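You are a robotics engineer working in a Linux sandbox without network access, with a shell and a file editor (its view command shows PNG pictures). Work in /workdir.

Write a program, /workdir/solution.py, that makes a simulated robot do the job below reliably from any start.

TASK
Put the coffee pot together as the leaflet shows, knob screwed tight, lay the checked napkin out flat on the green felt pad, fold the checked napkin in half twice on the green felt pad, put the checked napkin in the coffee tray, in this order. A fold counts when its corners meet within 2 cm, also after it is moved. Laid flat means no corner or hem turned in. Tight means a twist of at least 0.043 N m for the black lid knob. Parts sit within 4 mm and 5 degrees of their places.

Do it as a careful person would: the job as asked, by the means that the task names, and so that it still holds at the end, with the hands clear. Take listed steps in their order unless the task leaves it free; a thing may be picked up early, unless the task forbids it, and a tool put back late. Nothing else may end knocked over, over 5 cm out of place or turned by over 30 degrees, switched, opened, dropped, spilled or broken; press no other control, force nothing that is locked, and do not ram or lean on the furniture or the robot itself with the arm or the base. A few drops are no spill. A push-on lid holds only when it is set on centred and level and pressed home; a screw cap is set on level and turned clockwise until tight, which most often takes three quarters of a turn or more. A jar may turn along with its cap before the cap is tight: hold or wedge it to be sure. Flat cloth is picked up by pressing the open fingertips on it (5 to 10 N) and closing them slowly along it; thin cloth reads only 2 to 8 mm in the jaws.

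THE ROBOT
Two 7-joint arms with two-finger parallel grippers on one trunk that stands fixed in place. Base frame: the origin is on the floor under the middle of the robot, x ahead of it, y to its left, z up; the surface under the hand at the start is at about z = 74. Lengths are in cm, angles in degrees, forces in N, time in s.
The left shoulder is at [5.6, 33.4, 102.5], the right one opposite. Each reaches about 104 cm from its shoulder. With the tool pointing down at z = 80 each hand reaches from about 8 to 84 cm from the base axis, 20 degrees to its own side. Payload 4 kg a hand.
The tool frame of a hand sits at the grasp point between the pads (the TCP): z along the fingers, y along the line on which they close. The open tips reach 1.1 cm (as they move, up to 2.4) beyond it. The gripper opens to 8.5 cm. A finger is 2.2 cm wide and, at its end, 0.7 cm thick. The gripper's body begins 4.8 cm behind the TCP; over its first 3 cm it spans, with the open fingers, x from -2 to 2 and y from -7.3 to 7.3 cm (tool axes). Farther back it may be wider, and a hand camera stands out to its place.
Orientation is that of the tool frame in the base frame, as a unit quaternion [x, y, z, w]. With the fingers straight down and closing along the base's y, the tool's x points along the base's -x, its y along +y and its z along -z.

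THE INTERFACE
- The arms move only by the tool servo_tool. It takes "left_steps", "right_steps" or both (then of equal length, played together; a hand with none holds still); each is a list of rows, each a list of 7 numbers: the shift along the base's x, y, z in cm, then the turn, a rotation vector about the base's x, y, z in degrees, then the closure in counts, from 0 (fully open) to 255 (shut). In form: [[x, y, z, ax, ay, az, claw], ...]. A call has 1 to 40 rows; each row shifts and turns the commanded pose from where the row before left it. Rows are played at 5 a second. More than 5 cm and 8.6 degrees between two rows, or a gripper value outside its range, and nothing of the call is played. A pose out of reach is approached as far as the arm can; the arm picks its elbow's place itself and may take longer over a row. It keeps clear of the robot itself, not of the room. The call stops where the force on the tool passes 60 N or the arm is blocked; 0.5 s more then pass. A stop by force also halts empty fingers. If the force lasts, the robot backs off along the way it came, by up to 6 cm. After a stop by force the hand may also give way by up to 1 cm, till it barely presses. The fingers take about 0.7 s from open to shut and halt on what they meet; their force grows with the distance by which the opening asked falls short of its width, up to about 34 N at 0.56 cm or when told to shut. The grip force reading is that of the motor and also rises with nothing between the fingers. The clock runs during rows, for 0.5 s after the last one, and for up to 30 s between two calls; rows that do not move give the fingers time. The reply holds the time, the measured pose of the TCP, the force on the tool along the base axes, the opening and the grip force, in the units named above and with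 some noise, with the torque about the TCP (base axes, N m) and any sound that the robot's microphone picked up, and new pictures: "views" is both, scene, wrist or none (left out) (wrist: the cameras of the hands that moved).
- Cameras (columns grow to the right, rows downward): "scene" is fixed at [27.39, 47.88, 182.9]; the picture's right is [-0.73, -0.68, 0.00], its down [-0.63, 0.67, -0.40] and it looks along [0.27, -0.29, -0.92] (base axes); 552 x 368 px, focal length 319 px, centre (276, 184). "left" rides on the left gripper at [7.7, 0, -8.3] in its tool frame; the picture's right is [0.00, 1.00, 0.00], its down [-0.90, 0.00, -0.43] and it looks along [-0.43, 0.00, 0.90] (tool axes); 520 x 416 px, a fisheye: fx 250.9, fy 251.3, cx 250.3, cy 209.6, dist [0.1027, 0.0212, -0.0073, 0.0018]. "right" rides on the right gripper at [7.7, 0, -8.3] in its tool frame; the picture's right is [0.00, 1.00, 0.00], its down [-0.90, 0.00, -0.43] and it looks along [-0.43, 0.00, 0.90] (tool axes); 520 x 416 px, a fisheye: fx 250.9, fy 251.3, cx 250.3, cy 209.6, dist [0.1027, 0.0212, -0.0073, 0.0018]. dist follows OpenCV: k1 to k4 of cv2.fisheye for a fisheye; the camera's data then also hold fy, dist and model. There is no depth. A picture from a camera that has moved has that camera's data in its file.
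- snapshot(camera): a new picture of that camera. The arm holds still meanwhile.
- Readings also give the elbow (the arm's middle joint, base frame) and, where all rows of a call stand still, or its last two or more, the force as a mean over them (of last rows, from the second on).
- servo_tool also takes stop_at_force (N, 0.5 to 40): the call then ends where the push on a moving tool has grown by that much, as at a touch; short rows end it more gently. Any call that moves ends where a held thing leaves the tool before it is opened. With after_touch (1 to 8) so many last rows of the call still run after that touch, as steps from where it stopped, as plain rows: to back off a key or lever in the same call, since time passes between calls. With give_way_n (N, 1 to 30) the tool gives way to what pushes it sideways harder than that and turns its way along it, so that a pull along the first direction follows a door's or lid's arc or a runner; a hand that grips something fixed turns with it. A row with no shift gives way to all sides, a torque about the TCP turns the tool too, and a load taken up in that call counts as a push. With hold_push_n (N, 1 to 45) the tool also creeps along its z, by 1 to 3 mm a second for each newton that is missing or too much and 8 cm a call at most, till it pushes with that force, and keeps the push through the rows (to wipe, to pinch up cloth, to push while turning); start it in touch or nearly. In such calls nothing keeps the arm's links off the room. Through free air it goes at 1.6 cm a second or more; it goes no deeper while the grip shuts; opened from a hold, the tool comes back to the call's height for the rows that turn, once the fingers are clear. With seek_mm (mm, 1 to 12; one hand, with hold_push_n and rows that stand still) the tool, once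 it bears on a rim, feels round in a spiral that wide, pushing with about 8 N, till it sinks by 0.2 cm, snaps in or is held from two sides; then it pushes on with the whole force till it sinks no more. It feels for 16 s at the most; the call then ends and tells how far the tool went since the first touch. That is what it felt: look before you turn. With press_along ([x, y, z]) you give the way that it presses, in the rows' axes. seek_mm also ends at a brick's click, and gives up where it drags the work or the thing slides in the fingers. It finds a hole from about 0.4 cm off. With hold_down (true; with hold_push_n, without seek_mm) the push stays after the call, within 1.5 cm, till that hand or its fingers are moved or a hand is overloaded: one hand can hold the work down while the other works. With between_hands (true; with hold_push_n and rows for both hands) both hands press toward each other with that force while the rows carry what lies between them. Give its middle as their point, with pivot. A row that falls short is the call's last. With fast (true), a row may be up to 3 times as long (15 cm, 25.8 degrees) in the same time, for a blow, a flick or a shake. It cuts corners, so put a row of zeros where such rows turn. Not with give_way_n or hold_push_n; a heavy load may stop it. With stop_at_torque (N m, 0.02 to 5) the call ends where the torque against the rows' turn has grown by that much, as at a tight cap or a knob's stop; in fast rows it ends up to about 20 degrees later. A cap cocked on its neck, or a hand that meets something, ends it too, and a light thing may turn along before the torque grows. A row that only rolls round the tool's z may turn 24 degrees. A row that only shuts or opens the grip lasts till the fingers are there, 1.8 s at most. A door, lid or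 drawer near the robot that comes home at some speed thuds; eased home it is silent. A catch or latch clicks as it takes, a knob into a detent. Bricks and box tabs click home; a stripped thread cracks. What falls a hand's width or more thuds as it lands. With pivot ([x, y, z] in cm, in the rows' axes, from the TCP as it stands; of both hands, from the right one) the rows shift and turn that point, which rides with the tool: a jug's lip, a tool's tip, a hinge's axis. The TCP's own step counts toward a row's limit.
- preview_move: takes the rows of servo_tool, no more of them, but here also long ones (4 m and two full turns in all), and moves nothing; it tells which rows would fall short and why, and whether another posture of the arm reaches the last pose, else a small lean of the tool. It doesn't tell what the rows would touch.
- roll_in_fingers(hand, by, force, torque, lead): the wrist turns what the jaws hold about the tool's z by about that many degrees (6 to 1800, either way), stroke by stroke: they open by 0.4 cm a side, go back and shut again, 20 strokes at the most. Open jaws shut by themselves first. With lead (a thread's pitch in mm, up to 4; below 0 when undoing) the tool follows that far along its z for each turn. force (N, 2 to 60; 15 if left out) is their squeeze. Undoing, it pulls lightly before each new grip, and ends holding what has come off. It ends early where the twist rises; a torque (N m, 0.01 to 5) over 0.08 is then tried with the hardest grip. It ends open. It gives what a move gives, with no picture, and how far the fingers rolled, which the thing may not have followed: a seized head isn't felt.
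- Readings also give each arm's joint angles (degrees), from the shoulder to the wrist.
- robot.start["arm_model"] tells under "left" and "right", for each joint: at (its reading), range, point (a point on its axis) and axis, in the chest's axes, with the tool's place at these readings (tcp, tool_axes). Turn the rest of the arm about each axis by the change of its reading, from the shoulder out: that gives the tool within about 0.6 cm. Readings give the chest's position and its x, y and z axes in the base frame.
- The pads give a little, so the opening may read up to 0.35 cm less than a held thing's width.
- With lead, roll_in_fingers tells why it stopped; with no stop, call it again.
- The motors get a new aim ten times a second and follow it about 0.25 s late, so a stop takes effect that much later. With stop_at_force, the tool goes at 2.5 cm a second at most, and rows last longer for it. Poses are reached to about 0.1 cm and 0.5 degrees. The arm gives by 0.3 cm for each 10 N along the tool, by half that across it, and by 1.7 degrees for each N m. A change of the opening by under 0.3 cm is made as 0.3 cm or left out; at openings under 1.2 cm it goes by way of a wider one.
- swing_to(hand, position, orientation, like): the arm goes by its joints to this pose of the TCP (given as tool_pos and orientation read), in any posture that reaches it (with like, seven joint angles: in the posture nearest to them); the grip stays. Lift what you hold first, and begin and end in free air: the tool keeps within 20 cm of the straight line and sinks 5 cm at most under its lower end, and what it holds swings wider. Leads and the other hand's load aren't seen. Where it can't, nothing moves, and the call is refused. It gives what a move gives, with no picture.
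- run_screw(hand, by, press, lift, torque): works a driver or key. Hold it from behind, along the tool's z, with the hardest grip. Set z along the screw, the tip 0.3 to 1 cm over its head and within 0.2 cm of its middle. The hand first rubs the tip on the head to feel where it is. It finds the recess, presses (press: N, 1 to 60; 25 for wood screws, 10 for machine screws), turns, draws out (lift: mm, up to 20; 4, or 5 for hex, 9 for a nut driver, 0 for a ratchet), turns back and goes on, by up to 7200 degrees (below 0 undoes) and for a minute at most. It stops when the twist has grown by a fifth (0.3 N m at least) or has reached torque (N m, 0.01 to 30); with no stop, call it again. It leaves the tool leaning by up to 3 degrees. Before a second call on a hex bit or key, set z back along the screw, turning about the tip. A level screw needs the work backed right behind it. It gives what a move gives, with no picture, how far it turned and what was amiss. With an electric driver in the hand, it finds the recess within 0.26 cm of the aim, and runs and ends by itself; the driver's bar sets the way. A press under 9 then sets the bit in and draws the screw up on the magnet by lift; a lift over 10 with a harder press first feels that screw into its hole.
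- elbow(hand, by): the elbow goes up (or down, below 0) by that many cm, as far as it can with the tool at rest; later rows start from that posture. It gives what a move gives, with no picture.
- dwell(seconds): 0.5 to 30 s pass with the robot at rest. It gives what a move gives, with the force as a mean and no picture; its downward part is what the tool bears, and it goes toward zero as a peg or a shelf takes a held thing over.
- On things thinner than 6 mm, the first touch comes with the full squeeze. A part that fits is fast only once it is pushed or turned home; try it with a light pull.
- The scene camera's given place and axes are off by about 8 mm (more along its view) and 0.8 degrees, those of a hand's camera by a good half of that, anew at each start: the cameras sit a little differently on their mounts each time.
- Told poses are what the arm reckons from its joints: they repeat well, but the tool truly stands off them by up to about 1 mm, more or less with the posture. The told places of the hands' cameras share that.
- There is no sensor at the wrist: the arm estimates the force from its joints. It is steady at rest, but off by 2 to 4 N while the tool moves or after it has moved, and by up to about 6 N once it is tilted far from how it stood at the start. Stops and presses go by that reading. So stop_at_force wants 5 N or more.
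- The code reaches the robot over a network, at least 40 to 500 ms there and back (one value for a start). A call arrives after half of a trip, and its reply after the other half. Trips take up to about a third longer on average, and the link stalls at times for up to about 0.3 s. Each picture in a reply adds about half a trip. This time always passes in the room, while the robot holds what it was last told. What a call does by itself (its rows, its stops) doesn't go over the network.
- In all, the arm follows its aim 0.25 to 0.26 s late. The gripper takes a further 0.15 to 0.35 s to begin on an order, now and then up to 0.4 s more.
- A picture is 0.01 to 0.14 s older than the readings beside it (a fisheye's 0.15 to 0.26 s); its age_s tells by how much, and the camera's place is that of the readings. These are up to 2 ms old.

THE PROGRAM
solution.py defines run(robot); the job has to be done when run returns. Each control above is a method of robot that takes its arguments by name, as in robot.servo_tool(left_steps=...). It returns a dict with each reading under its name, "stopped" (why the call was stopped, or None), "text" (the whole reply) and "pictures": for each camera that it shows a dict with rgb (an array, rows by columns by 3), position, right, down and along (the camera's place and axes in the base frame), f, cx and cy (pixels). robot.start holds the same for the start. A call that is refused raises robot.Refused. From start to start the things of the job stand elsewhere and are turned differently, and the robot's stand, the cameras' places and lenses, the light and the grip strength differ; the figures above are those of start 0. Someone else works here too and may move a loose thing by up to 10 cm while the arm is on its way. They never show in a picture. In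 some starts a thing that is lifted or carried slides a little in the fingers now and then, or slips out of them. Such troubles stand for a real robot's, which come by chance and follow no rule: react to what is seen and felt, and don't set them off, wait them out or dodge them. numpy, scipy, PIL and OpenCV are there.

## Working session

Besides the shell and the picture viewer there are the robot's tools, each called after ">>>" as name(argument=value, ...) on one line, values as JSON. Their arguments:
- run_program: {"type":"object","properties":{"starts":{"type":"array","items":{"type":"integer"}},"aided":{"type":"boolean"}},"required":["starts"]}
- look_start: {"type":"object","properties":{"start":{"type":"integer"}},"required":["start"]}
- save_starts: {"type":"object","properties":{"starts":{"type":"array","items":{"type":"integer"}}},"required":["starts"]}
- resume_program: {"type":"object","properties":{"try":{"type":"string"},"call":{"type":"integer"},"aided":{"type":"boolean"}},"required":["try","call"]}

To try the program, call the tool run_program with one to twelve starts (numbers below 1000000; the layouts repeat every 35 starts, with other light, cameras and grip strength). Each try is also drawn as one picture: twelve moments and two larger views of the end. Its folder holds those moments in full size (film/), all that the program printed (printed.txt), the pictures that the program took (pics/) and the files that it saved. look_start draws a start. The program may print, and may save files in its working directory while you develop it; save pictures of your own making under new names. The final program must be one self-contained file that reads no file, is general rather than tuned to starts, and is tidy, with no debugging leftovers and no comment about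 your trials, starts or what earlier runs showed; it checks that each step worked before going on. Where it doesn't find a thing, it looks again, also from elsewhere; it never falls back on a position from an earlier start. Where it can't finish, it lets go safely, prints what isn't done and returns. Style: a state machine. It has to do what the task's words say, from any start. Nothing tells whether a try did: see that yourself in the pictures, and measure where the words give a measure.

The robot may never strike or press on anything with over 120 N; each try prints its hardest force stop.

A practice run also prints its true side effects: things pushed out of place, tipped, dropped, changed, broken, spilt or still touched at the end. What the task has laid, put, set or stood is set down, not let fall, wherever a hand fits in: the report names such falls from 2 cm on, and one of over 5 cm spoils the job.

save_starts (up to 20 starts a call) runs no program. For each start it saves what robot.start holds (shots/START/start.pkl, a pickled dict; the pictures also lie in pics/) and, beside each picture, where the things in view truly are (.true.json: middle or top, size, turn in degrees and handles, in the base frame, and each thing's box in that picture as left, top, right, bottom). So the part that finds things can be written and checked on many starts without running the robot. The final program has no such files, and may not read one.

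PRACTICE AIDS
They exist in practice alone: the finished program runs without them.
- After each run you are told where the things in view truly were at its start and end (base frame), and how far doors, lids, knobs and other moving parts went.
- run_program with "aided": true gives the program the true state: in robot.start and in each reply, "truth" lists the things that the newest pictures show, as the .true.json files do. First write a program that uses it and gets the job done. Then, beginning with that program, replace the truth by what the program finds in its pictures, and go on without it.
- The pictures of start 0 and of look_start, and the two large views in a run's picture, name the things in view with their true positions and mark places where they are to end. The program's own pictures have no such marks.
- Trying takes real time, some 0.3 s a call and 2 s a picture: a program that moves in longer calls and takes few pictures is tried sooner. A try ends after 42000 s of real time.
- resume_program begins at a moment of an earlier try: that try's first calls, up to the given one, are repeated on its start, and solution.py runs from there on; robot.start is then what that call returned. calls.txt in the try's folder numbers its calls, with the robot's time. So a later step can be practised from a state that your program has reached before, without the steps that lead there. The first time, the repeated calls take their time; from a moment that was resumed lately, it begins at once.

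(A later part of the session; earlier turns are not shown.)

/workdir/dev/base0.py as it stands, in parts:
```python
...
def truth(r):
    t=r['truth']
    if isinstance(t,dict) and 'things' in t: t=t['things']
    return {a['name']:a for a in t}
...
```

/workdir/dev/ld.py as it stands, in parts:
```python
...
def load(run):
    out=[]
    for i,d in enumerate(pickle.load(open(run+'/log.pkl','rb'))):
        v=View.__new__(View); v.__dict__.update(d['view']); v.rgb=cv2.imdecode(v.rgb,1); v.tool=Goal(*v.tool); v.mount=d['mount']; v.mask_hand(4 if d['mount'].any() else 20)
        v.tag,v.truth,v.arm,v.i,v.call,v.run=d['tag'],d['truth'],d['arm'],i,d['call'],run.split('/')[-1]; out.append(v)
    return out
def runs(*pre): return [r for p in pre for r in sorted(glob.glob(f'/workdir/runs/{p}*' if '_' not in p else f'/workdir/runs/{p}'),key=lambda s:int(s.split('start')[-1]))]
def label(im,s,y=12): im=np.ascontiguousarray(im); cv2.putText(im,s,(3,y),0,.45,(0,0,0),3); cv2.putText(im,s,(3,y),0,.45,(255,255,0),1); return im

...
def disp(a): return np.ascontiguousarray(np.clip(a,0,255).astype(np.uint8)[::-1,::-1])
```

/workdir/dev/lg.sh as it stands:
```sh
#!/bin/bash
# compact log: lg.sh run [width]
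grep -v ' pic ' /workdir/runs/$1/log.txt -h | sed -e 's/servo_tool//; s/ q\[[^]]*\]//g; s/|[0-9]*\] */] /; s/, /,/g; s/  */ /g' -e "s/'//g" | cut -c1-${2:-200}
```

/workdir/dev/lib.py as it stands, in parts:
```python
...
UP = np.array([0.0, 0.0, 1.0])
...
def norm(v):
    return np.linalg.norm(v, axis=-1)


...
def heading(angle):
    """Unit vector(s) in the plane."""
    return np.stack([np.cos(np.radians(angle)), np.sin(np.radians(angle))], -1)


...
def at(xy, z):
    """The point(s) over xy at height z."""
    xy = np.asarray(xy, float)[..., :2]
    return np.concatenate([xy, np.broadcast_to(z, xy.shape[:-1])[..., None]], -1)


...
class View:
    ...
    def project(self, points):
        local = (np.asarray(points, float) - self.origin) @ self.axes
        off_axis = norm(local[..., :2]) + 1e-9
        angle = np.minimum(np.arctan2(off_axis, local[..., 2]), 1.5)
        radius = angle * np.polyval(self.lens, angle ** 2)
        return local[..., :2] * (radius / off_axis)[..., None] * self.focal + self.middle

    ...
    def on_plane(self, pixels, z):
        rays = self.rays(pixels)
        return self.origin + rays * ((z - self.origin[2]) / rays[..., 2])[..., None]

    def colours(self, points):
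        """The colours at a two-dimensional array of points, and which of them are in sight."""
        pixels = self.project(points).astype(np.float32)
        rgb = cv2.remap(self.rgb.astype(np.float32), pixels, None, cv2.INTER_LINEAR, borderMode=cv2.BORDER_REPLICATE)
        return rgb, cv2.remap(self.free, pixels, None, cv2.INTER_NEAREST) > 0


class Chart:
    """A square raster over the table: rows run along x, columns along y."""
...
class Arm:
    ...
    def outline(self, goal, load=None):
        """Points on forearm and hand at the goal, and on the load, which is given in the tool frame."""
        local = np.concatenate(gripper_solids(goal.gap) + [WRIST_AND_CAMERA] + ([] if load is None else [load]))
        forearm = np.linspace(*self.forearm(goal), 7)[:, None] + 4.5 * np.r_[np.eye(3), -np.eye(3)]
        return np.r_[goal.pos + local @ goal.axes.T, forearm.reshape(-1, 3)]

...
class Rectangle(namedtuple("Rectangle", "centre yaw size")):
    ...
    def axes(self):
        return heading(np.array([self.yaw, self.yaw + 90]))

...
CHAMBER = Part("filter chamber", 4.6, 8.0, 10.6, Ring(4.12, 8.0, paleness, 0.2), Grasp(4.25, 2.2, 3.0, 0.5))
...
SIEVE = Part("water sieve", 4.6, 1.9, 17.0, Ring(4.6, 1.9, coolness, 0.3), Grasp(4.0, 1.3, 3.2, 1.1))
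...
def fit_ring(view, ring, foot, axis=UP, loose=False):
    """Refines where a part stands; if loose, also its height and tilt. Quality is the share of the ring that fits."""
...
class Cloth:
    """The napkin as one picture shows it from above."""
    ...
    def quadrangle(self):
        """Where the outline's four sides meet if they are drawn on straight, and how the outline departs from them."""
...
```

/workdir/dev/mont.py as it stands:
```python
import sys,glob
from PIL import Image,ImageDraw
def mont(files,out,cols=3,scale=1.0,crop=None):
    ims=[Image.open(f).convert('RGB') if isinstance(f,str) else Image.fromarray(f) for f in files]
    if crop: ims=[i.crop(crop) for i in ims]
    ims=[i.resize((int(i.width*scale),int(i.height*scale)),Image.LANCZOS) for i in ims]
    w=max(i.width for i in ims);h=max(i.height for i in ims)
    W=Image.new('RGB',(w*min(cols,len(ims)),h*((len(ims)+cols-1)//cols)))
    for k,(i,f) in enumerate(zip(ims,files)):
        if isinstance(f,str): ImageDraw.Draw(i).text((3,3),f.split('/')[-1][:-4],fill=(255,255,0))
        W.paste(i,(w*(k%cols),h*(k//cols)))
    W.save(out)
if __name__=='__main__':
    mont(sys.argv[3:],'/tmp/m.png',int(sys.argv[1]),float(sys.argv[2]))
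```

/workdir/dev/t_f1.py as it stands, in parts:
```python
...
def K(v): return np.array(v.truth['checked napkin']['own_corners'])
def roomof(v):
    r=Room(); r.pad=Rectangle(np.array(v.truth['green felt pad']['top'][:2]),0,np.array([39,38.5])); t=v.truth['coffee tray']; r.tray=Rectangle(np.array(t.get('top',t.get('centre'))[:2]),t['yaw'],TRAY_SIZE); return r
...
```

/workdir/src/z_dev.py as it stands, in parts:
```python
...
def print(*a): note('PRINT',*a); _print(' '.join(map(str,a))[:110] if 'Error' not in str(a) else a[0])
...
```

```bash
cd /workdir/dev; python3 t_as.py 103; python3 t_sm.py 103
```

```text
103/158  SURV cham tamp siev <moved> SURV lid knob sh0.3 r.12/.43 SCRE DONE
103/159  SURV cham tamp siev lid knob sh0.2 r.13/.61 SCRE DONE
103/175  SURV cham slid0.4 tamp siev lid knob r.11/.65 SCRE DONE
103/176  SURV cham tamp siev SLIP@22 <offer: stopped in row 10 (left hand): the held thi> SURV siev sh0.7 lid knob sh0.4 r.10/.45 SCRE DONE
103/177  SURV DRAW pot cham tamp siev lid knob r.15/.60 SCRE DONE
103/178  SURV cham tamp siev lid knob r.12/.64 SCRE DONE
103/179  SURV cham tamp NOTIN tamp SET_ SURV tamp NOTIN tamp SET_ SURV tamp siev sh1.2 sh1.2 SET_ SURV siev sh1.2 sh1.2 SET_ SURV siev sh1.2 sh1.2 SET_ SURV siev sh1.2 sh1.2 SET_ SURV siev WITH <Not done: putting the coffee pot together; laying >
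103/180  SURV cham tamp SLIP@21 <offer: stopped in row 5 (left hand): the held thin> SURV tamp siev lid knob sh0.2 r.05/.54 SCRE DONE
103/181  SURV cham SLIP@23 <offer: stopped in row 9 (left hand): the held thin> SURV cham <moved> SURV tamp siev lid knob r.09/.55 SCRE DONE
103/182  SURV cham tamp siev lid knob r.11/.54 SCRE DONE
103/183  SURV cham tamp siev SLIP@18 <offer: stopped in row 8 (left hand): the held thin> SURV siev tilt4. sh0.9 tilt4. lid knob sh0.2 r.09/.58 SCRE DONE
103/184  SURV cham slid0.6 NOTIN cham SET_ SURV cham tamp siev lid knob r.11/.62 SCRE DONE
103/158  1 2 (2,24,3^,4)S5 (5,20,2^,4)Q (4,22,2^,4)S4 (3,20,0^,4)Q (2,22,1^,5)2x 1 2 2 2 (6,2,5,16^)2 (10,7,0^,7)S5 (13,6,2^,6)Q (9,8,0^,7)OK
103/159  1 2 2 2x 2 (2,24^,8,5)Q (2,26^,6,6)S1 (2,11^,7,6)S0 (2,8^,7,7)OK 2 2 2 (7,16^,10^,11)S2 (7,8^,7^,7)OK
103/175  1 2 2x 1 2 2 (3,14^,7,13^)S1 (3,9^,5,8^)S0 (2,9^,6,8^)OK 1 2 1 2 2 (6^,10,12^,5)S1 (6^,9,3^,6)OK 1 1 2 2 2 2 1 2 2 2x (3,11,12,1)S0 (4,11,14,2)S0 (3,11,15,2)2 2 (8,4,10,4)S6 (8,6,4,6)Q (7,3,5,5)OK 1 1 2x 2 2 (8,9^,18^,6)S1 (6,4^,5,6)OK 1 2 2 2 2 2 (21^,6^,6,3^)Q (20^,3^,11,3^)2 (19^,6,11,2^)S6 (23^,6,3,6^)Q (19^,8,4,3^)S6 (21^,7,3,6)Q (20^,7,3,3^)2 (7,5,1^,2)Q (6,5,0^,2)S0 (6,5,0^,2)OK
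103/176  1 2 2 (6,1,9^,2)2 (6^,8^,9,5)Q (4^,8^,9,4)S0 (4^,2^,10,5)S0 (3^,3^,9,4)OK 2x 2 2 1 2x 2 2 (4,17^,2^,19^)S1 (4,5,2^,10^)S0 (4,6,1^,10^)OK 2 2 (9,15^,10^,3^)S0 (8,6,9^,1^)OK (9,5,8^,3^)S0 (9,5,9^,3^)S0 (10,4,9^,3^)OK
103/177  1 2 (1,6,9,8)2x (6,7,9,16)S4 (7,8,13,12)Q (6,10,6,11)S4 (6,6,5,13)Q (5,9,7,11)2 (6^,1,15^,5)Q (5^,2,14^,4)S0 (6^,2,6^,5)OK
103/178  1 2 2x 2x 2x 2 2 2x 2x 2 2 (6,21^,10^,5)S1 (6,6,4^,5)OK 1 1 1 1 2 2 2x 2 2x 2 (6,19^,11^,3)Q (6,20^,12^,3)2 (5,7,6^,4)S0 (4,6,6^,3)OK
103/179 
103/180  1 2 2x (4,4^,1,3)2x 2 (15^,3^,15,5)S4 (17^,4^,17,3)Q (17^,2^,13^,4)S4 (17^,3^,19,4)Q (17^,2^,13^,5)2 (3,18,13^,14)S5 (5,21,2^,6)Q (4,14,2^,7)S4 (7,24,2^,5)Q (4,15,1^,4)2 (14,4,8^,2)S0 (5,4,8^,4)OK
103/181  1 2 2 2 (3,11^,9,4)S0 (3,6^,8,4)OK
103/182  1 2 2 2 (11,12,21^,6)S0 (5,9,10^,5)S6 (6,5,7,6)Q (6,8,7,6)Q (5,8,7,6)Q (6,8,8,7)Q (6,7,8,5)Q (7,8,7,6)Q (7,7,7,6)Q (6,8,7,6)Q (6,8,8,7)Q (7,8,7,6)Q (6,8,8,6)Q (6,6,7,7)Q (6,7,7,6)Q (7,6,7,6)Q (6,7,8,5)Q (6,7,7,4)Q (6,8,6,6)Q (6,8,7,5)Q (6,7,7,6)Q (6,8,8,6)Q (7,8,6,5)Q (6,8,7,6)Q (6,8,7,6)Q (5,8,8,6)Q (7,8,8,6)Q (6,7,7,5)Q (6,6,7,7)Q (6,8,7,5)Q (5,7,7,5)Q (6,8,8,6)Q
103/183  1 2 2 (5,4^,21^,7)2 (13,6,9^,7^)2 (13,10^,11^,8^)2 (13,4^,4^,8^)2 (13,2^,11^,8^)2 (15,6^,7^,10^)2 (14,7^,6^,12^)2 (13,6^,6^,12^)2 (13,4^,3^,10^)2 (14,4^,4^,11^)2 (12,7^,7^,10^)2 (13,7^,9^,11^)2 (13,6^,10^,11^)2 (12,5^,10^,12^)2 (13,4^,10^,12^)2 (13,5^,11^,11^)2 (13,6^,4^,10^)2 (13,6^,8^,11^)2 (13,6^,6^,11^)2 (12,6^,11^,13^)2 (13,6^,6^,9^)2 (12,6^,4^,11^)2 (13,6^,6^,11^)2 (13,7^,8^,12^)2 (12,6^,10^,12^)2 (11,6^,7^,11^)2 (13,6^,10^,11^)2 (13,6^,6^,10^)2 (14,6^,4^,12^)2 (12,6^,8^,9^)2 (12,7^,9^,9^)2 (13,6^,4^,12^)2 (12,5^,7^,4^)2
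103/184  1 2 2x 1 1 2 2x 1 2 2 2x 2 1 2 1 2x 2 2x 1 2x 2 (5,2,11^,4)Q (7,5,11^,2)S0 (4,4,6^,2)OK 1 2 2x 1 2x 1 2 2 2 (10^,3,0,7)Q (10^,3,1,6)S6 (10^,7,0,8)Q (14^,2,0,5)2 (4,8,3^,2)S0 (5,8,3^,2)OK 2x 1 1 2x 2 2x 2 2 (15,2^,25^,5)S4 (9,2,4,3)2 (3,17^,4^,8)Q (2,18^,3^,9)S1 (3,7^,3^,7)OK
```

```bash
cd /workdir; dev/lg.sh 103_start179 170 | grep -v '^\[[0-9]*\] #' | grep -v "survey \|STATE appraise\|sight " | sed -n 8,75p
```

```text
[56] STATE assemble 1
[56] STATE begin 1
[66] STATE measure_pot 1
[74] stance filter chamber [74.58 38.8 74. ] [-0.88 0.47 -0.03] 0.40 [0.34 0.4 ] 0.40
[74] STATE pick 1
[84] gripped filter chamber 0.48 nominal [-0.07 0.09 -0. 0. ] -0.27
[86] STATE offer 1
[91] below [-0.13 -0.08 0. ] 0.52
[91] slid 0.00
[91] held filter chamber 0.48 nominal [-0.09 0.11 -0.04 1. ]
[91] STATE seat 1
[98] short 0.04
[101] STATE inspect 1
[103] inspect filter chamber [ 0.1 -0.09 10.6 ] 0.71 ERR [ 0. -0.36 0. 0. ]
[103] STATE pick 1
[114] gripped tamper 1.60 nominal [-0.06 0.02 0.05 0. ] -0.42
[116] STATE offer 1
[120] below [-0.08 -0.08 0. ] 0.71
[120] slid 1.50
[120] held tamper 1.60 nominal [-0.09 0.09 0.04 0. ]
[120] STATE seat 1
[139] short 0.02
[142] STATE inspect 1
[145] inspect tamper [ 0.07 -0.48 11. ] 0.68 ERR [ 0.08 -0.35 0.05 0. ]
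[145] atop [-0.6 0.89 18.6 ] 0.10
[145] STATE pick 2
[152] gripped tamper 1.60 nominal [0.1 0.03 0.15 1. ] 0.03
[155] STATE set_aside 1
[174] STATE pick 3
[185] gripped tamper 1.56 nominal [-0.04 -0. 0.05 0. ] -0.78
[187] STATE offer 2
[191] below [-0.18 -0.06 0. ] 0.71
[191] slid 1.41
[191] held tamper 1.56 nominal [-0.02 0.04 0.07 0. ]
[191] STATE seat 2
[210] short 0.02
[214] STATE inspect 2
[216] inspect tamper [ 0.01 -0.46 11. ] 0.70 ERR [ 0.01 -0.33 0.05 0. ]
[216] atop [ 0.77 -0.84 18.6 ] 0.11
[216] STATE pick 4
[223] gripped tamper 1.60 nominal [ 0.33 -0. 0.15 2. ] 0.30
[227] STATE set_aside 2
[250] STATE pick 5
[264] gripped tamper 1.60 nominal [-0.05 -0.04 0.05 0. ] -1.14
[266] STATE offer 3
[270] below [-0.27 -0.08 0. ] 0.71
[270] slid 2.34
[270] held tamper 1.60 nominal [-0.07 0.02 0.02 0. ]
[270] STATE seat 3
[290] short -0.03
[293] STATE inspect 3
[295] inspect tamper [-0. -0.34 11. ] 0.72 ERR [ 0. -0.31 0.05 0. ]
[295] STATE pick 1
[305] gripped water sieve 1.16 nominal [ 0.08 -0.06 0.05 0. ] -0.42
[307] STATE offer 1
[311] below [-0.09 -0.13 0. ] 0.68
[311] slid 0.15
[311] held water sieve 1.16 nominal [ 0.01 0.01 -0.07 1. ]
[311] STATE seat 1
[328] short 1.22
[329] STATE offer 2
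[332] below [-0.12 -0.08 0. ] 0.69
[332] slid 0.12
[332] held water sieve 1.16 nominal [ 0.09 -0.02 -0.03 1. ]
[332] STATE seat 2
[348] short 1.26
[350] STATE set_aside 1
[369] STATE pick 2
```

```bash
cd /workdir/dev; cat ld.py; grep -h "inspect filter\|inspect water" ../runs/103_start*/log.txt ../runs/102_start*/log.txt | sed 's/.*ERR//' | tr '\n' ' ' | sed 's/  */ /g'; echo; ../dev/lg.sh 103_start179 150 | grep "sight pot\|survey pot"
```

```text
import pickle,glob,sys
sys.path.insert(0,'/workdir/dev')
import builtins; builtins.note=lambda *a:None
from lib import *
import lib
from mont import mont
np.set_printoptions(precision=2,suppress=True,linewidth=200)
def load(run):
    out=[]
    for i,d in enumerate(pickle.load(open(run+'/log.pkl','rb'))):
        v=View.__new__(View); v.__dict__.update(d['view']); v.rgb=cv2.imdecode(v.rgb,1); v.tool=Goal(*v.tool); v.mount=d['mount']; v.mask_hand(4 if d['mount'].any() else 20)
        v.tag,v.truth,v.arm,v.i,v.call,v.run=d['tag'],d['truth'],d['arm'],i,d['call'],run.split('/')[-1]; out.append(v)
    return out
def runs(*pre): return [r for p in pre for r in sorted(glob.glob(f'/workdir/runs/{p}*' if '_' not in p else f'/workdir/runs/{p}'),key=lambda s:int(s.split('start')[-1]))]
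def label(im,s,y=12): im=np.ascontiguousarray(im); cv2.putText(im,s,(3,y),0,.45,(0,0,0),3); cv2.putText(im,s,(3,y),0,.45,(255,255,0),1); return im

def loadcal(run):
    V=load(run); M=pickle.load(open('/workdir/dev/mounts.pkl','rb'))
    for v in V:
        if not v.mount.any(): v.remount(M[run.split('start')[-1],v.arm][0]); v.mask_hand(4)
    return V
def disp(a): return np.ascontiguousarray(np.clip(a,0,255).astype(np.uint8)[::-1,::-1])
 [ 0.01 -0.2 0. 0. ] [ 0.07 -0.16 0.05 0. ] [-0.15 0.25 0. 0. ] [-0.14 0.26 0.05 0. ] [ 0.09 -0.03 0. 0. ] [ 0.01 -0.06 0.05 0. ] [0.01 0.08 0. 0. ] [-0.01 0.1 0.05 0. ] [-0.08 0.03 0. 0. ] [-0.05 0.08 0.05 0. ] [-0.15 -0.12 0. 0. ] [-0.15 -0.05 0.05 0. ] [ 0. -0.36 0. 0. ] [ 0.01 -0.22 0. 0. ] [ 0. -0.22 0.05 0. ] [-0.14 0.03 0. 0. ] [-0.15 0.03 0.05 0. ] [ 0.04 -0.15 0. 0. ] [ 0.01 -0.15 0.05 0. ] [-0.06 -0.15 0. 0. ] [-0.06 -0.2 0.05 0. ] [-0.06 0.04 -0.5 0. ] [-0.06 -0.01 0. 0. ] [-0.12 0.02 0.05 0. ] [-0.09 -0.06 0. 0. ] [-0.05 -0.13 0.05 0. ] [ 0.01 -0.01 0. 0. ] [-0.05 -0.03 0.05 0. ] [0.01 0.07 0. 0. ] [0.01 0.09 0.05 0. ] [-0.17 0.12 0. 0. ] [-0.11 0.11 0.05 0. ] [-0. -0.26 0. 0. ] [ 0.07 -0.17 0.05 0. ] [-0.01 0.04 0. 0. ] [-0.03 0.01 0.05 0. ] [-0.08 -0.03 0. 0. ] [0.02 0.01 0.05 0. ] [-0.11 -0.08 -0. 0. ] [-0.11 -0.13 0.05 0. ] [-0.01 -0. 0. 0. ] [-0.03 -0.03 0.05 0. ] [ 0.09 -0.12 0. 0. ] [-0.02 -0.03 0.05 0. ] [ 0.03 -0.11 0. 0. ] [ 0.04 -0.1 0.05 0. ] [-0.06 0.17 0. 0. ] [-0.04 0.07 0.05 0. ] 
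[66] survey pot [63.31 25.39 74. ] 0.62
[71] sight pot [63.27 25.37 74. ] 0.62
[174] survey pot [63.07 25.24 84.6 ] 0.71
[250] survey pot [62.84 25.12 84.6 ] 0.63
[369] survey pot [62.66 24.94 84.6 ] 0.70
[450] survey pot [62.64 24.93 84.6 ] 0.62
[531] survey pot [62.59 24.99 84.6 ] 0.65
[612] survey pot [62.59 24.93 84.6 ] 0.60
```

```bash
cd /workdir/dev; cat > t_c1.py <<'E'
from ld import *
N={'pot':'blue enamel pot','filter chamber':'filter chamber','tamper':'coffee tamper','water sieve':'water sieve','lid':'enamel lid','knob':'black lid knob'}
D=[]
for r in runs('103','102'):
    V=[v for v in load(r) if v.arm=='left']
    cal=[v for v in V if 'calibrate' in v.tag][-3:]
    obs=[]
    for v in V:
        if not v.mount.any() or not any(k in v.tag for k in('survey','inspect','appraise','take','offer')): continue
        for p in (CHAMBER,SIEVE):
            t=v.truth.get(N[p.name])
            if not t or t['tilt']>1: continue
            foot=np.array(t['centre'])-p.height/2*UP
            if norm(foot+p.height*UP-v.tool.pos)<6.5 : continue
            s=fit_ring(v,p.ring,foot)
            ring=foot+at(p.ring.radius*heading(np.arange(0,360,10)),p.ring.height)
            if s.quality>.85 and v.colours(ring[None])[1].mean()>.9: obs.append((v,v.project(s.foot+p.ring.height*UP),foot+p.ring.height*UP))
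    D.append((r[-12:],cal,obs,V[-1].mount))
    e=np.array([np.r_[norm(t-v.origin),(v.on_plane(u,t[2])-t)@v.tool.axes[:,:2]] for v,u,t in obs])
    print(r[-12:],V[-1].mount,len(e),[np.round(np.median(e[(e[:,0]>a)&(e[:,0]<b)],0),2).tolist() for a,b in((0,21),(21,32),(32,60)) if ((e[:,0]>a)&(e[:,0]<b)).any()])
pickle.dump(D,open('/tmp/cal.pkl','wb'))
E
timeout 580 python3 t_c1.py
```

```text
103_start158 [-0.25 -0.3  -0.08 -0.26 -0.35  0.24] 9 [[23.08, 0.02, 0.14], [38.47, -0.01, 0.02]]
103_start159 [-0.82  0.25 -0.08  0.11 -0.17  0.  ] 12 [[16.23, -0.19, -0.33], [23.27, -0.1, -0.26], [43.07, -0.08, -0.02]]
103_start175 [-0.53 -0.13 -0.33  0.29 -0.31  0.15] 17 [[14.77, 0.05, 0.06], [23.34, 0.03, 0.05], [39.43, 0.03, -0.13]]
103_start176 [-0.07  0.4  -0.96  0.2   0.3   0.61] 11 [[16.1, 0.05, -0.05], [24.04, 0.04, -0.05], [41.12, 0.03, -0.17]]
103_start177 [-0.34 -0.09 -0.98  0.04  0.21 -0.19] 12 [[14.65, -0.06, -0.04], [24.01, -0.07, -0.03], [39.88, -0.08, -0.03]]
103_start178 [ 0.18 -0.55 -0.44  0.09  0.    0.15] 19 [[15.26, -0.19, 0.15], [23.39, -0.13, 0.14], [38.47, -0.06, 0.17]]
103_start179 [ 0.35 -0.32 -0.66 -0.36 -0.43  0.74] 61 [[14.82, -0.0, 0.49], [24.69, 0.02, 0.36], [40.99, 0.2, 0.11]]
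103_start180 [ 0.25  0.2  -1.07 -0.08 -0.4   0.18] 14 [[15.42, 0.03, 0.26], [24.19, 0.01, 0.22], [42.69, 0.08, 0.02]]
103_start181 [ 0.13 -0.17 -0.32  0.43 -0.51  0.27] 27 [[13.98, -0.14, 0.01], [23.36, -0.14, -0.03], [38.38, -0.09, -0.02]]
103_start182 [ 0.28 -0.18 -0.09 -0.24  0.2   0.12] 10 [[17.38, 0.03, 0.18], [23.16, 0.01, 0.13], [39.19, 0.03, 0.07]]
103_start183 [ 0.09  0.02 -0.38  0.11 -0.2   0.3 ] 17 [[14.81, -0.1, 0.22], [23.42, -0.04, 0.17], [39.46, -0.05, 0.1]]
103_start184 [ 0.18  0.02  0.24  0.16 -0.15  0.33] 20 [[13.5, -0.12, -0.01], [22.79, -0.09, -0.03], [38.34, -0.05, -0.04]]
102_start142 [ 0.14 -0.06 -0.33  0.06  0.46  0.2 ] 17 [[16.03, -0.11, 0.12], [23.42, -0.09, 0.08], [40.36, 0.01, 0.08]]
102_start147 [ 0.39 -0.2  -0.68 -0.07  0.18  0.29] 14 [[14.86, 0.0, 0.04], [23.67, -0.02, 0.02], [39.77, 0.02, -0.04]]
102_start148 [-0.56  0.5  -0.28  0.16  0.02  0.07] 21 [[14.3, -0.08, -0.08], [23.43, -0.03, -0.09], [38.68, -0.04, 0.02]]
102_start149 [ 0.04 -0.22  0.07 -0.29  0.26 -0.13] 17 [[15.06, -0.17, -0.14], [22.88, -0.18, -0.12], [41.52, -0.21, -0.09]]
102_start150 [ 0.58  0.07  1.21 -0.07 -0.33  0.3 ] 15 [[15.36, 0.05, 0.0], [21.91, 0.02, 0.24], [38.73, 0.07, 0.05]]
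102_start151 [-0.6  -0.24  0.32  0.    0.05 -0.1 ] 8 [[14.74, -0.01, -0.01], [22.71, -0.01, -0.01], [39.1, -0.06, -0.03]]
102_start152 [ 0.15  0.26 -0.3   0.05 -0.1  -0.49] 8 [[15.51, 0.0, -0.01], [23.36, -0.03, -0.01], [40.29, -0.04, -0.08]]
102_start153 [ 0.05  0.06 -0.32 -0.12 -0.54  0.03] 15 [[15.45, -0.18, 0.12], [23.38, -0.08, 0.1], [39.76, -0.04, 0.1]]
102_start154 [-0.12 -0.03 -0.25 -0.25 -0.05 -0.22] 14 [[14.78, -0.04, 0.05], [23.28, -0.02, 0.01], [39.47, 0.02, -0.06]]
102_start155 [ 0.02 -0.05 -1.01  0.1  -0.32 -0.17] 17 [[15.17, -0.08, 0.03], [24.01, -0.03, 0.03], [39.2, -0.01, 0.0]]
102_start156 [ 0.09 -0.3  -0.78 -0.04  0.15 -0.23] 23 [[14.98, 0.01, 0.15], [23.73, 0.02, 0.1], [39.15, 0.05, 0.0]]
102_start157 [-0.17 -0.08 -0.36  0.22  0.33 -0.22] 18 [[15.52, -0.03, -0.1], [23.43, -0.05, -0.08], [41.81, -0.08, -0.11]]
```

```bash
cd /workdir; dev/lg.sh 103_start178 260 | grep -n "STATE grip_end" | head -4; dev/lg.sh 103_start178 250 | awk '/STATE fold 2/{f=1} f' | head -42 | cut -c1-230; dev/lg.sh 103_start178 100 | grep "TRIAL shut\|astray" | tail -22
```

```text
498:[965] STATE grip_end 1
549:[1060] STATE grip_end 1
833:[1668] STATE grip_end 1
882:[1754] STATE grip_end 2
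[1646] STATE fold 2
[1646] STATE begin 1
[1646] STATE assess 1
[1649] #577 |r [52.31,-0.6,106.88] F[-0.3,0.5,1.8] T0.12 g8.53 E-24 stops so far: 1
[1649] FOLD0 gaps 43.53 hems [31.49 31.56 30.68 31.65] miss [0.46 0.53 0.61 0.32] 0.54 [[ 42.5 -15.7 74.5] [ 73.5 -16.3 75.1] [ 73.7 13.8 76.4] [ 44. 15.7 74.5]]
[1649] STATE slide_to_edge 1
[1652] #579 |r [50.08,-10.52,83.01] F[1.7,-1.4,2.2] T0.08 g0.0 E-29 stops so far: 1
[1655] #580 |l [50.98,9.41,82.98] F[-0.7,0.5,2.6] T-0.14 g0.0 E23 stops so far: 1
[1657] #581 |l [51.02,9.54,76.97] F[-2.0,-0.4,2.0] T-0.05 g0.0 E21 |r [50.19,-10.51,76.96] F[1.7,-0.6,4.9] T0.0 g0.0 E-27 stops so far: 1
[1660] #582 {hold_push_n: 7} |l [42.57,7.61,76.9] F[3.3,0.6,6.8] T-0.41 g0.0 E19 |r [42.52,-12.22,76.91] F[3.6,-2.2,6.8] T0.08 g0.0 E-27 stops so far: 1
[1661] #583 |l [42.44,7.7,81.64] F[0.8,-1.8,0.6] T-0.65 g0.0 E21 |r [42.39,-12.3,81.74] F[1.8,-2.7,1.3] T0.08 g0.0 E-28 stops so far: 1
[1664] #584 |l [47.94,36.22,107.98] F[0.6,-0.4,-0.9] T-0.35 g8.53 E34 stops so far: 1
[1668] #585 |r [44.31,-2.33,106.85] F[1.6,-1.2,2.4] T0.0 g8.53 E-27 stops so far: 1
[1668] drift [0.1 0.2] 0.96
[1668] drift [0.5 0.6] 0.97
[1668] drift [-0.3 0. ] 0.98
[1668] drift [-0.2 -0.3] 0.94
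[1668] astray [[0.23 0.08] [0.1 0.09]] [[ 35.12 13.65] [ 34.86 -17.98]] [[ 35. -17.7 74. ] [ 66.2 -17. 75.1] [ 65.3 12.9 76.5] [ 37.6 13.3 74.6]]
[1668] STATE grip_end 1
[1671] #587 swing_to |l [38.1,20.74,98.91] F[2.4,0.0,1.8] T-0.36 g8.53 E40 stops so far: 1
[1678] #588 swing_to |r [37.91,-25.1,98.95] F[-0.7,-0.3,1.7] T-0.23 g8.53 E-42 stops so far: 1
[1680] #589 |l [35.99,14.53,80.89] F[-0.1,-1.8,3.9] T0.02 g7.53 E44 |r [35.86,-18.78,80.89] F[0.9,0.2,3.7] T-0.02 g7.53 E-48 stops so far: 1
[1683] #590 |l [34.97,9.05,73.85] F[1.4,-0.1,3.1] T-0.19 g7.53 E40 |r [34.83,-13.48,73.74] F[0.8,-1.1,3.4] T-0.17 g7.53 E-47 stops so far: 1
[1683] TRIAL in [7.53,7.53] [[ 35. -17.7 74. ] [ 66.2 -17. 75.1] [ 65.3 12.9 76.5] [ 37.6 13.3 74.6]]
[1687] #591 |l [34.73,12.68,76.28] F[-0.3,-3.0,2.3] T0.12 g2.15 E44 |r [34.66,-16.94,76.31] F[0.6,0.5,3.7] T-0.08 g2.15 E-49 stops so far: 1
[1687] TRIAL up [2.15,2.15] [[ 35. -17.2 75.7] [ 66.2 -17. 75.1] [ 65.3 12.9 76.5] [ 37.6 13.3 74.6]]
[1689] #592 |r [34.61,-17.44,75.76] F[1.0,2.7,10.9] T0.01 g0.15 E-50 stops so far: 1
[1691] #593 |l [34.7,13.33,75.42] F[2.3,0.0,6.1] T-0.19 g0.0 E44 stops so far: 1
[1691] TRIAL shut [0.0,0.15] [[ 35. -17.3 75.6] [ 66.2 -17. 75.1] [ 65.2 12.9 76.5] [ 37.4 13.2 74.5]]
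[1691] PRINT grip_end: the fingers do not hold the cloth
[1691] STATE recover 1
[1692] #594 |l [34.69,13.32,75.31] F[1.9,-1.9,6.2] T-0.14 g1.48 E44 stops so far: 1
[1694] #595 |l [34.69,16.57,77.69] F[-1.3,-0.2,1.4] T-0.1 g1.48 E46 stops so far: 1
[1695] #596 |l [34.57,16.58,82.64] F[0.4,-1.4,1.6] T-0.21 g1.48 E44 stops so far: 1
[1697] #597 |r [34.61,-17.42,75.68] F[0.1,-0.2,3.2] T-0.11 g1.65 E-50 stops so far: 1
[1698] #598 |r [34.51,-20.94,77.6] F[1.5,2.1,2.0] T0.03 g1.65 E-51 stops so far: 1
[1700] #599 |r [34.45,-20.91,82.64] F[0.9,-0.3,2.1] T-0.11 g1.65 E-48 stops so far: 1
[1703] #600 |l [34.66,16.6,100.05] F[-0.2,-1.0,2.7] T-0.32 g1.48 E37 stops so far: 1
[1707] #601 swing_to |l [48.01,36.26,108.01] F[-0.5,-0.3,-0.2] T-0.37 g1.48 E34 stops so far: 1
[1710] #602 |r [34.5,-20.92,100.04] F[1.8,0.4,3.0] T-0.02 g1.65 E-39 stops so far: 1
[1713] #603 swing_to |r [48.03,-35.7,108.01] F[0.0,-0.9,1.4] T0.08 g1.65 E-34 stops so far: 1
[1713] STATE begin 2
[965] astray [[-0.03 -0.06] [ 0.16 -0.02]] [[ 34.86 13.25] [ 34.92 -17.84]] [[ 35.3 -17.2 73.9] [ 66
[988] TRIAL shut [0.15,0.2] [[ 35.1 -17. 75.1] [ 66.2 -17.1 75.1] [ 66.1 13.3 75.5] [ 34.8 13.1 75.5
[1060] astray [[0.37 0.28] [0.15 0.22]] [[ 34.61 1.69] [ 34.32 -14.49]] [[ 34.5 -13.6 75.6] [ 34.9 -
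[1084] TRIAL shut [0.28,0.2] [[ 34.4 -13.7 75.2] [ 34.7 -12.9 74.6] [ 64.4 -15.2 74.9] [ 63.6 -15.8 
[1668] astray [[0.23 0.08] [0.1 0.09]] [[ 35.12 13.65] [ 34.86 -17.98]] [[ 35. -17.7 74. ] [ 66.2 -1
[1691] TRIAL shut [0.0,0.15] [[ 35. -17.3 75.6] [ 66.2 -17. 75.1] [ 65.2 12.9 76.5] [ 37.4 13.2 74.5
[1754] astray [[ 0.23 -0.08] [ 0.21 0.09]] [[ 34.77 13.5 ] [ 34.62 -18. ]] [[ 34.8 -17.8 73.6] [ 65.
[1778] TRIAL shut [0.0,0.15] [[ 34.6 -17.3 75.7] [ 65.8 -17. 75.1] [ 64.9 12.9 76.5] [ 37.3 13.2 74.
[1841] astray [[ 0.13 0.07] [ 0.13 -0. ]] [[ 35.37 13.71] [ 35.23 -18.16]] [[ 35.5 -17.8 74.1] [ 66.
[1864] TRIAL shut [0.0,0.2] [[ 35.5 -17.3 75.4] [ 66.6 -16.8 75.1] [ 65.5 13.1 76.5] [ 37.8 13.2 74.
[1928] astray [[ 0.17 -0.04] [-0. 0.07]] [[ 35.06 13.56] [ 34.75 -18.04]] [[ 35.1 -17.7 73.9] [ 66.1
[1952] TRIAL shut [0.0,0.15] [[ 35. -17.2 75.5] [ 66.1 -17. 75.1] [ 65.2 12.9 76.5] [ 37.7 13.3 74.8
[2015] astray [[0.28 0.1 ] [0.19 0.02]] [[ 34.82 13.72] [ 34.6 -18.1 ]] [[ 34.9 -17.6 73.8] [ 66. -1
[2039] TRIAL shut [0.0,0.15] [[ 34.7 -17.2 75.4] [ 65.9 -16.9 75.1] [ 65. 13. 76.5] [ 37.6 13.5 74.7
[2102] astray [[ 0.21 0.05] [ 0.17 -0.09]] [[ 35.45 13.64] [ 35.28 -18.19]] [[ 35.5 -17.8 74.1] [ 66
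[2125] TRIAL shut [0.0,0.2] [[ 35.5 -17.3 75.3] [ 66.6 -17. 75.1] [ 65.6 12.9 76.5] [ 37.9 13.3 74.6
[2189] astray [[ 0.2 -0.08] [ 0.19 0.03]] [[ 35.09 13.52] [ 34.95 -18.08]] [[ 35.2 -17.6 74. ] [ 66.
[2212] TRIAL shut [0.0,0.2] [[ 35.1 -17.2 75.1] [ 66.2 -16.8 75.1] [ 65.1 13. 76.5] [ 37.6 13.3 74.7
[2275] astray [[0.05 0.01] [0.04 0.03]] [[ 34.59 13.61] [ 34.45 -18.07]] [[ 34.8 -17.5 73.3] [ 65.6 
[2299] TRIAL shut [0.0,0.15] [[ 34.4 -16.9 74.8] [ 65.6 -17. 75.1] [ 64.7 12.9 76.5] [ 37. 13.3 74.5
```

```bash
cd /workdir/dev; cat > t_v1.py <<'E'
from t_f1 import *
def top(v,half=21,px=10,c=None):
    k=K(v); c=k.mean(0) if c is None else c; ch=Chart(c,half,1/px); im=np.clip(v.colours(at(ch.xy,74.5))[0],0,255).astype(np.uint8)
    P=lambda p: tuple(np.int32((np.array(p)[:2]-ch.corner)*px)[::-1])
    try:
        cl=Cloth(v,k.mean(0)[:2],roomof(v)); s=cl.quadrangle()
        for p in cl.outline[::3]: cv2.circle(im,P(p),0,(255,255,0),-1)
        for p in s.corners: cv2.circle(im,P(p),3,(0,0,255),1)
        print(v.run,v.i,s.hems,s.missing,round(s.waviness,2))
    except Trouble: pass
    for p in k: cv2.circle(im,P(v.on_plane(v.project(p),74.5)),4,(0,255,255),1)
    return label(disp(im),f'{v.run} {v.i}')
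if __name__=='__main__':
    ims=[]
    V=load('../runs/103_start178'); ims+=[top(v) for v in V if v.call in(578,586)]
    V=[v for v in load('../runs/103_start183') if 'assess' in v.tag]; ims+=[top(V[k]) for k in(3,4,5,20)]
    mont(ims,'o.png',3,1)
E
python3 t_v1.py
```

```text
103_start178 77 [31.51 31.55 30.7  31.6 ] [0.4  0.54 0.66 0.32] 0.59
103_start178 78 [29.7  31.14 29.25 31.55] [0.64 0.48 0.45 0.07] 0.3
103_start183 50 [31.15 31.73 28.35 28.97] [0.46 0.34 2.07 0.71] 1.26
103_start183 51 [31.31 31.58 29.74 28.48] [1.28 0.64 0.95 0.71] 0.93
103_start183 52 [31.2  31.51 29.62 28.83] [1.26 0.98 0.97 0.82] 0.83
103_start183 67 [31.46 31.56 29.8  28.91] [1.29 0.58 0.69 1.16] 0.8
```

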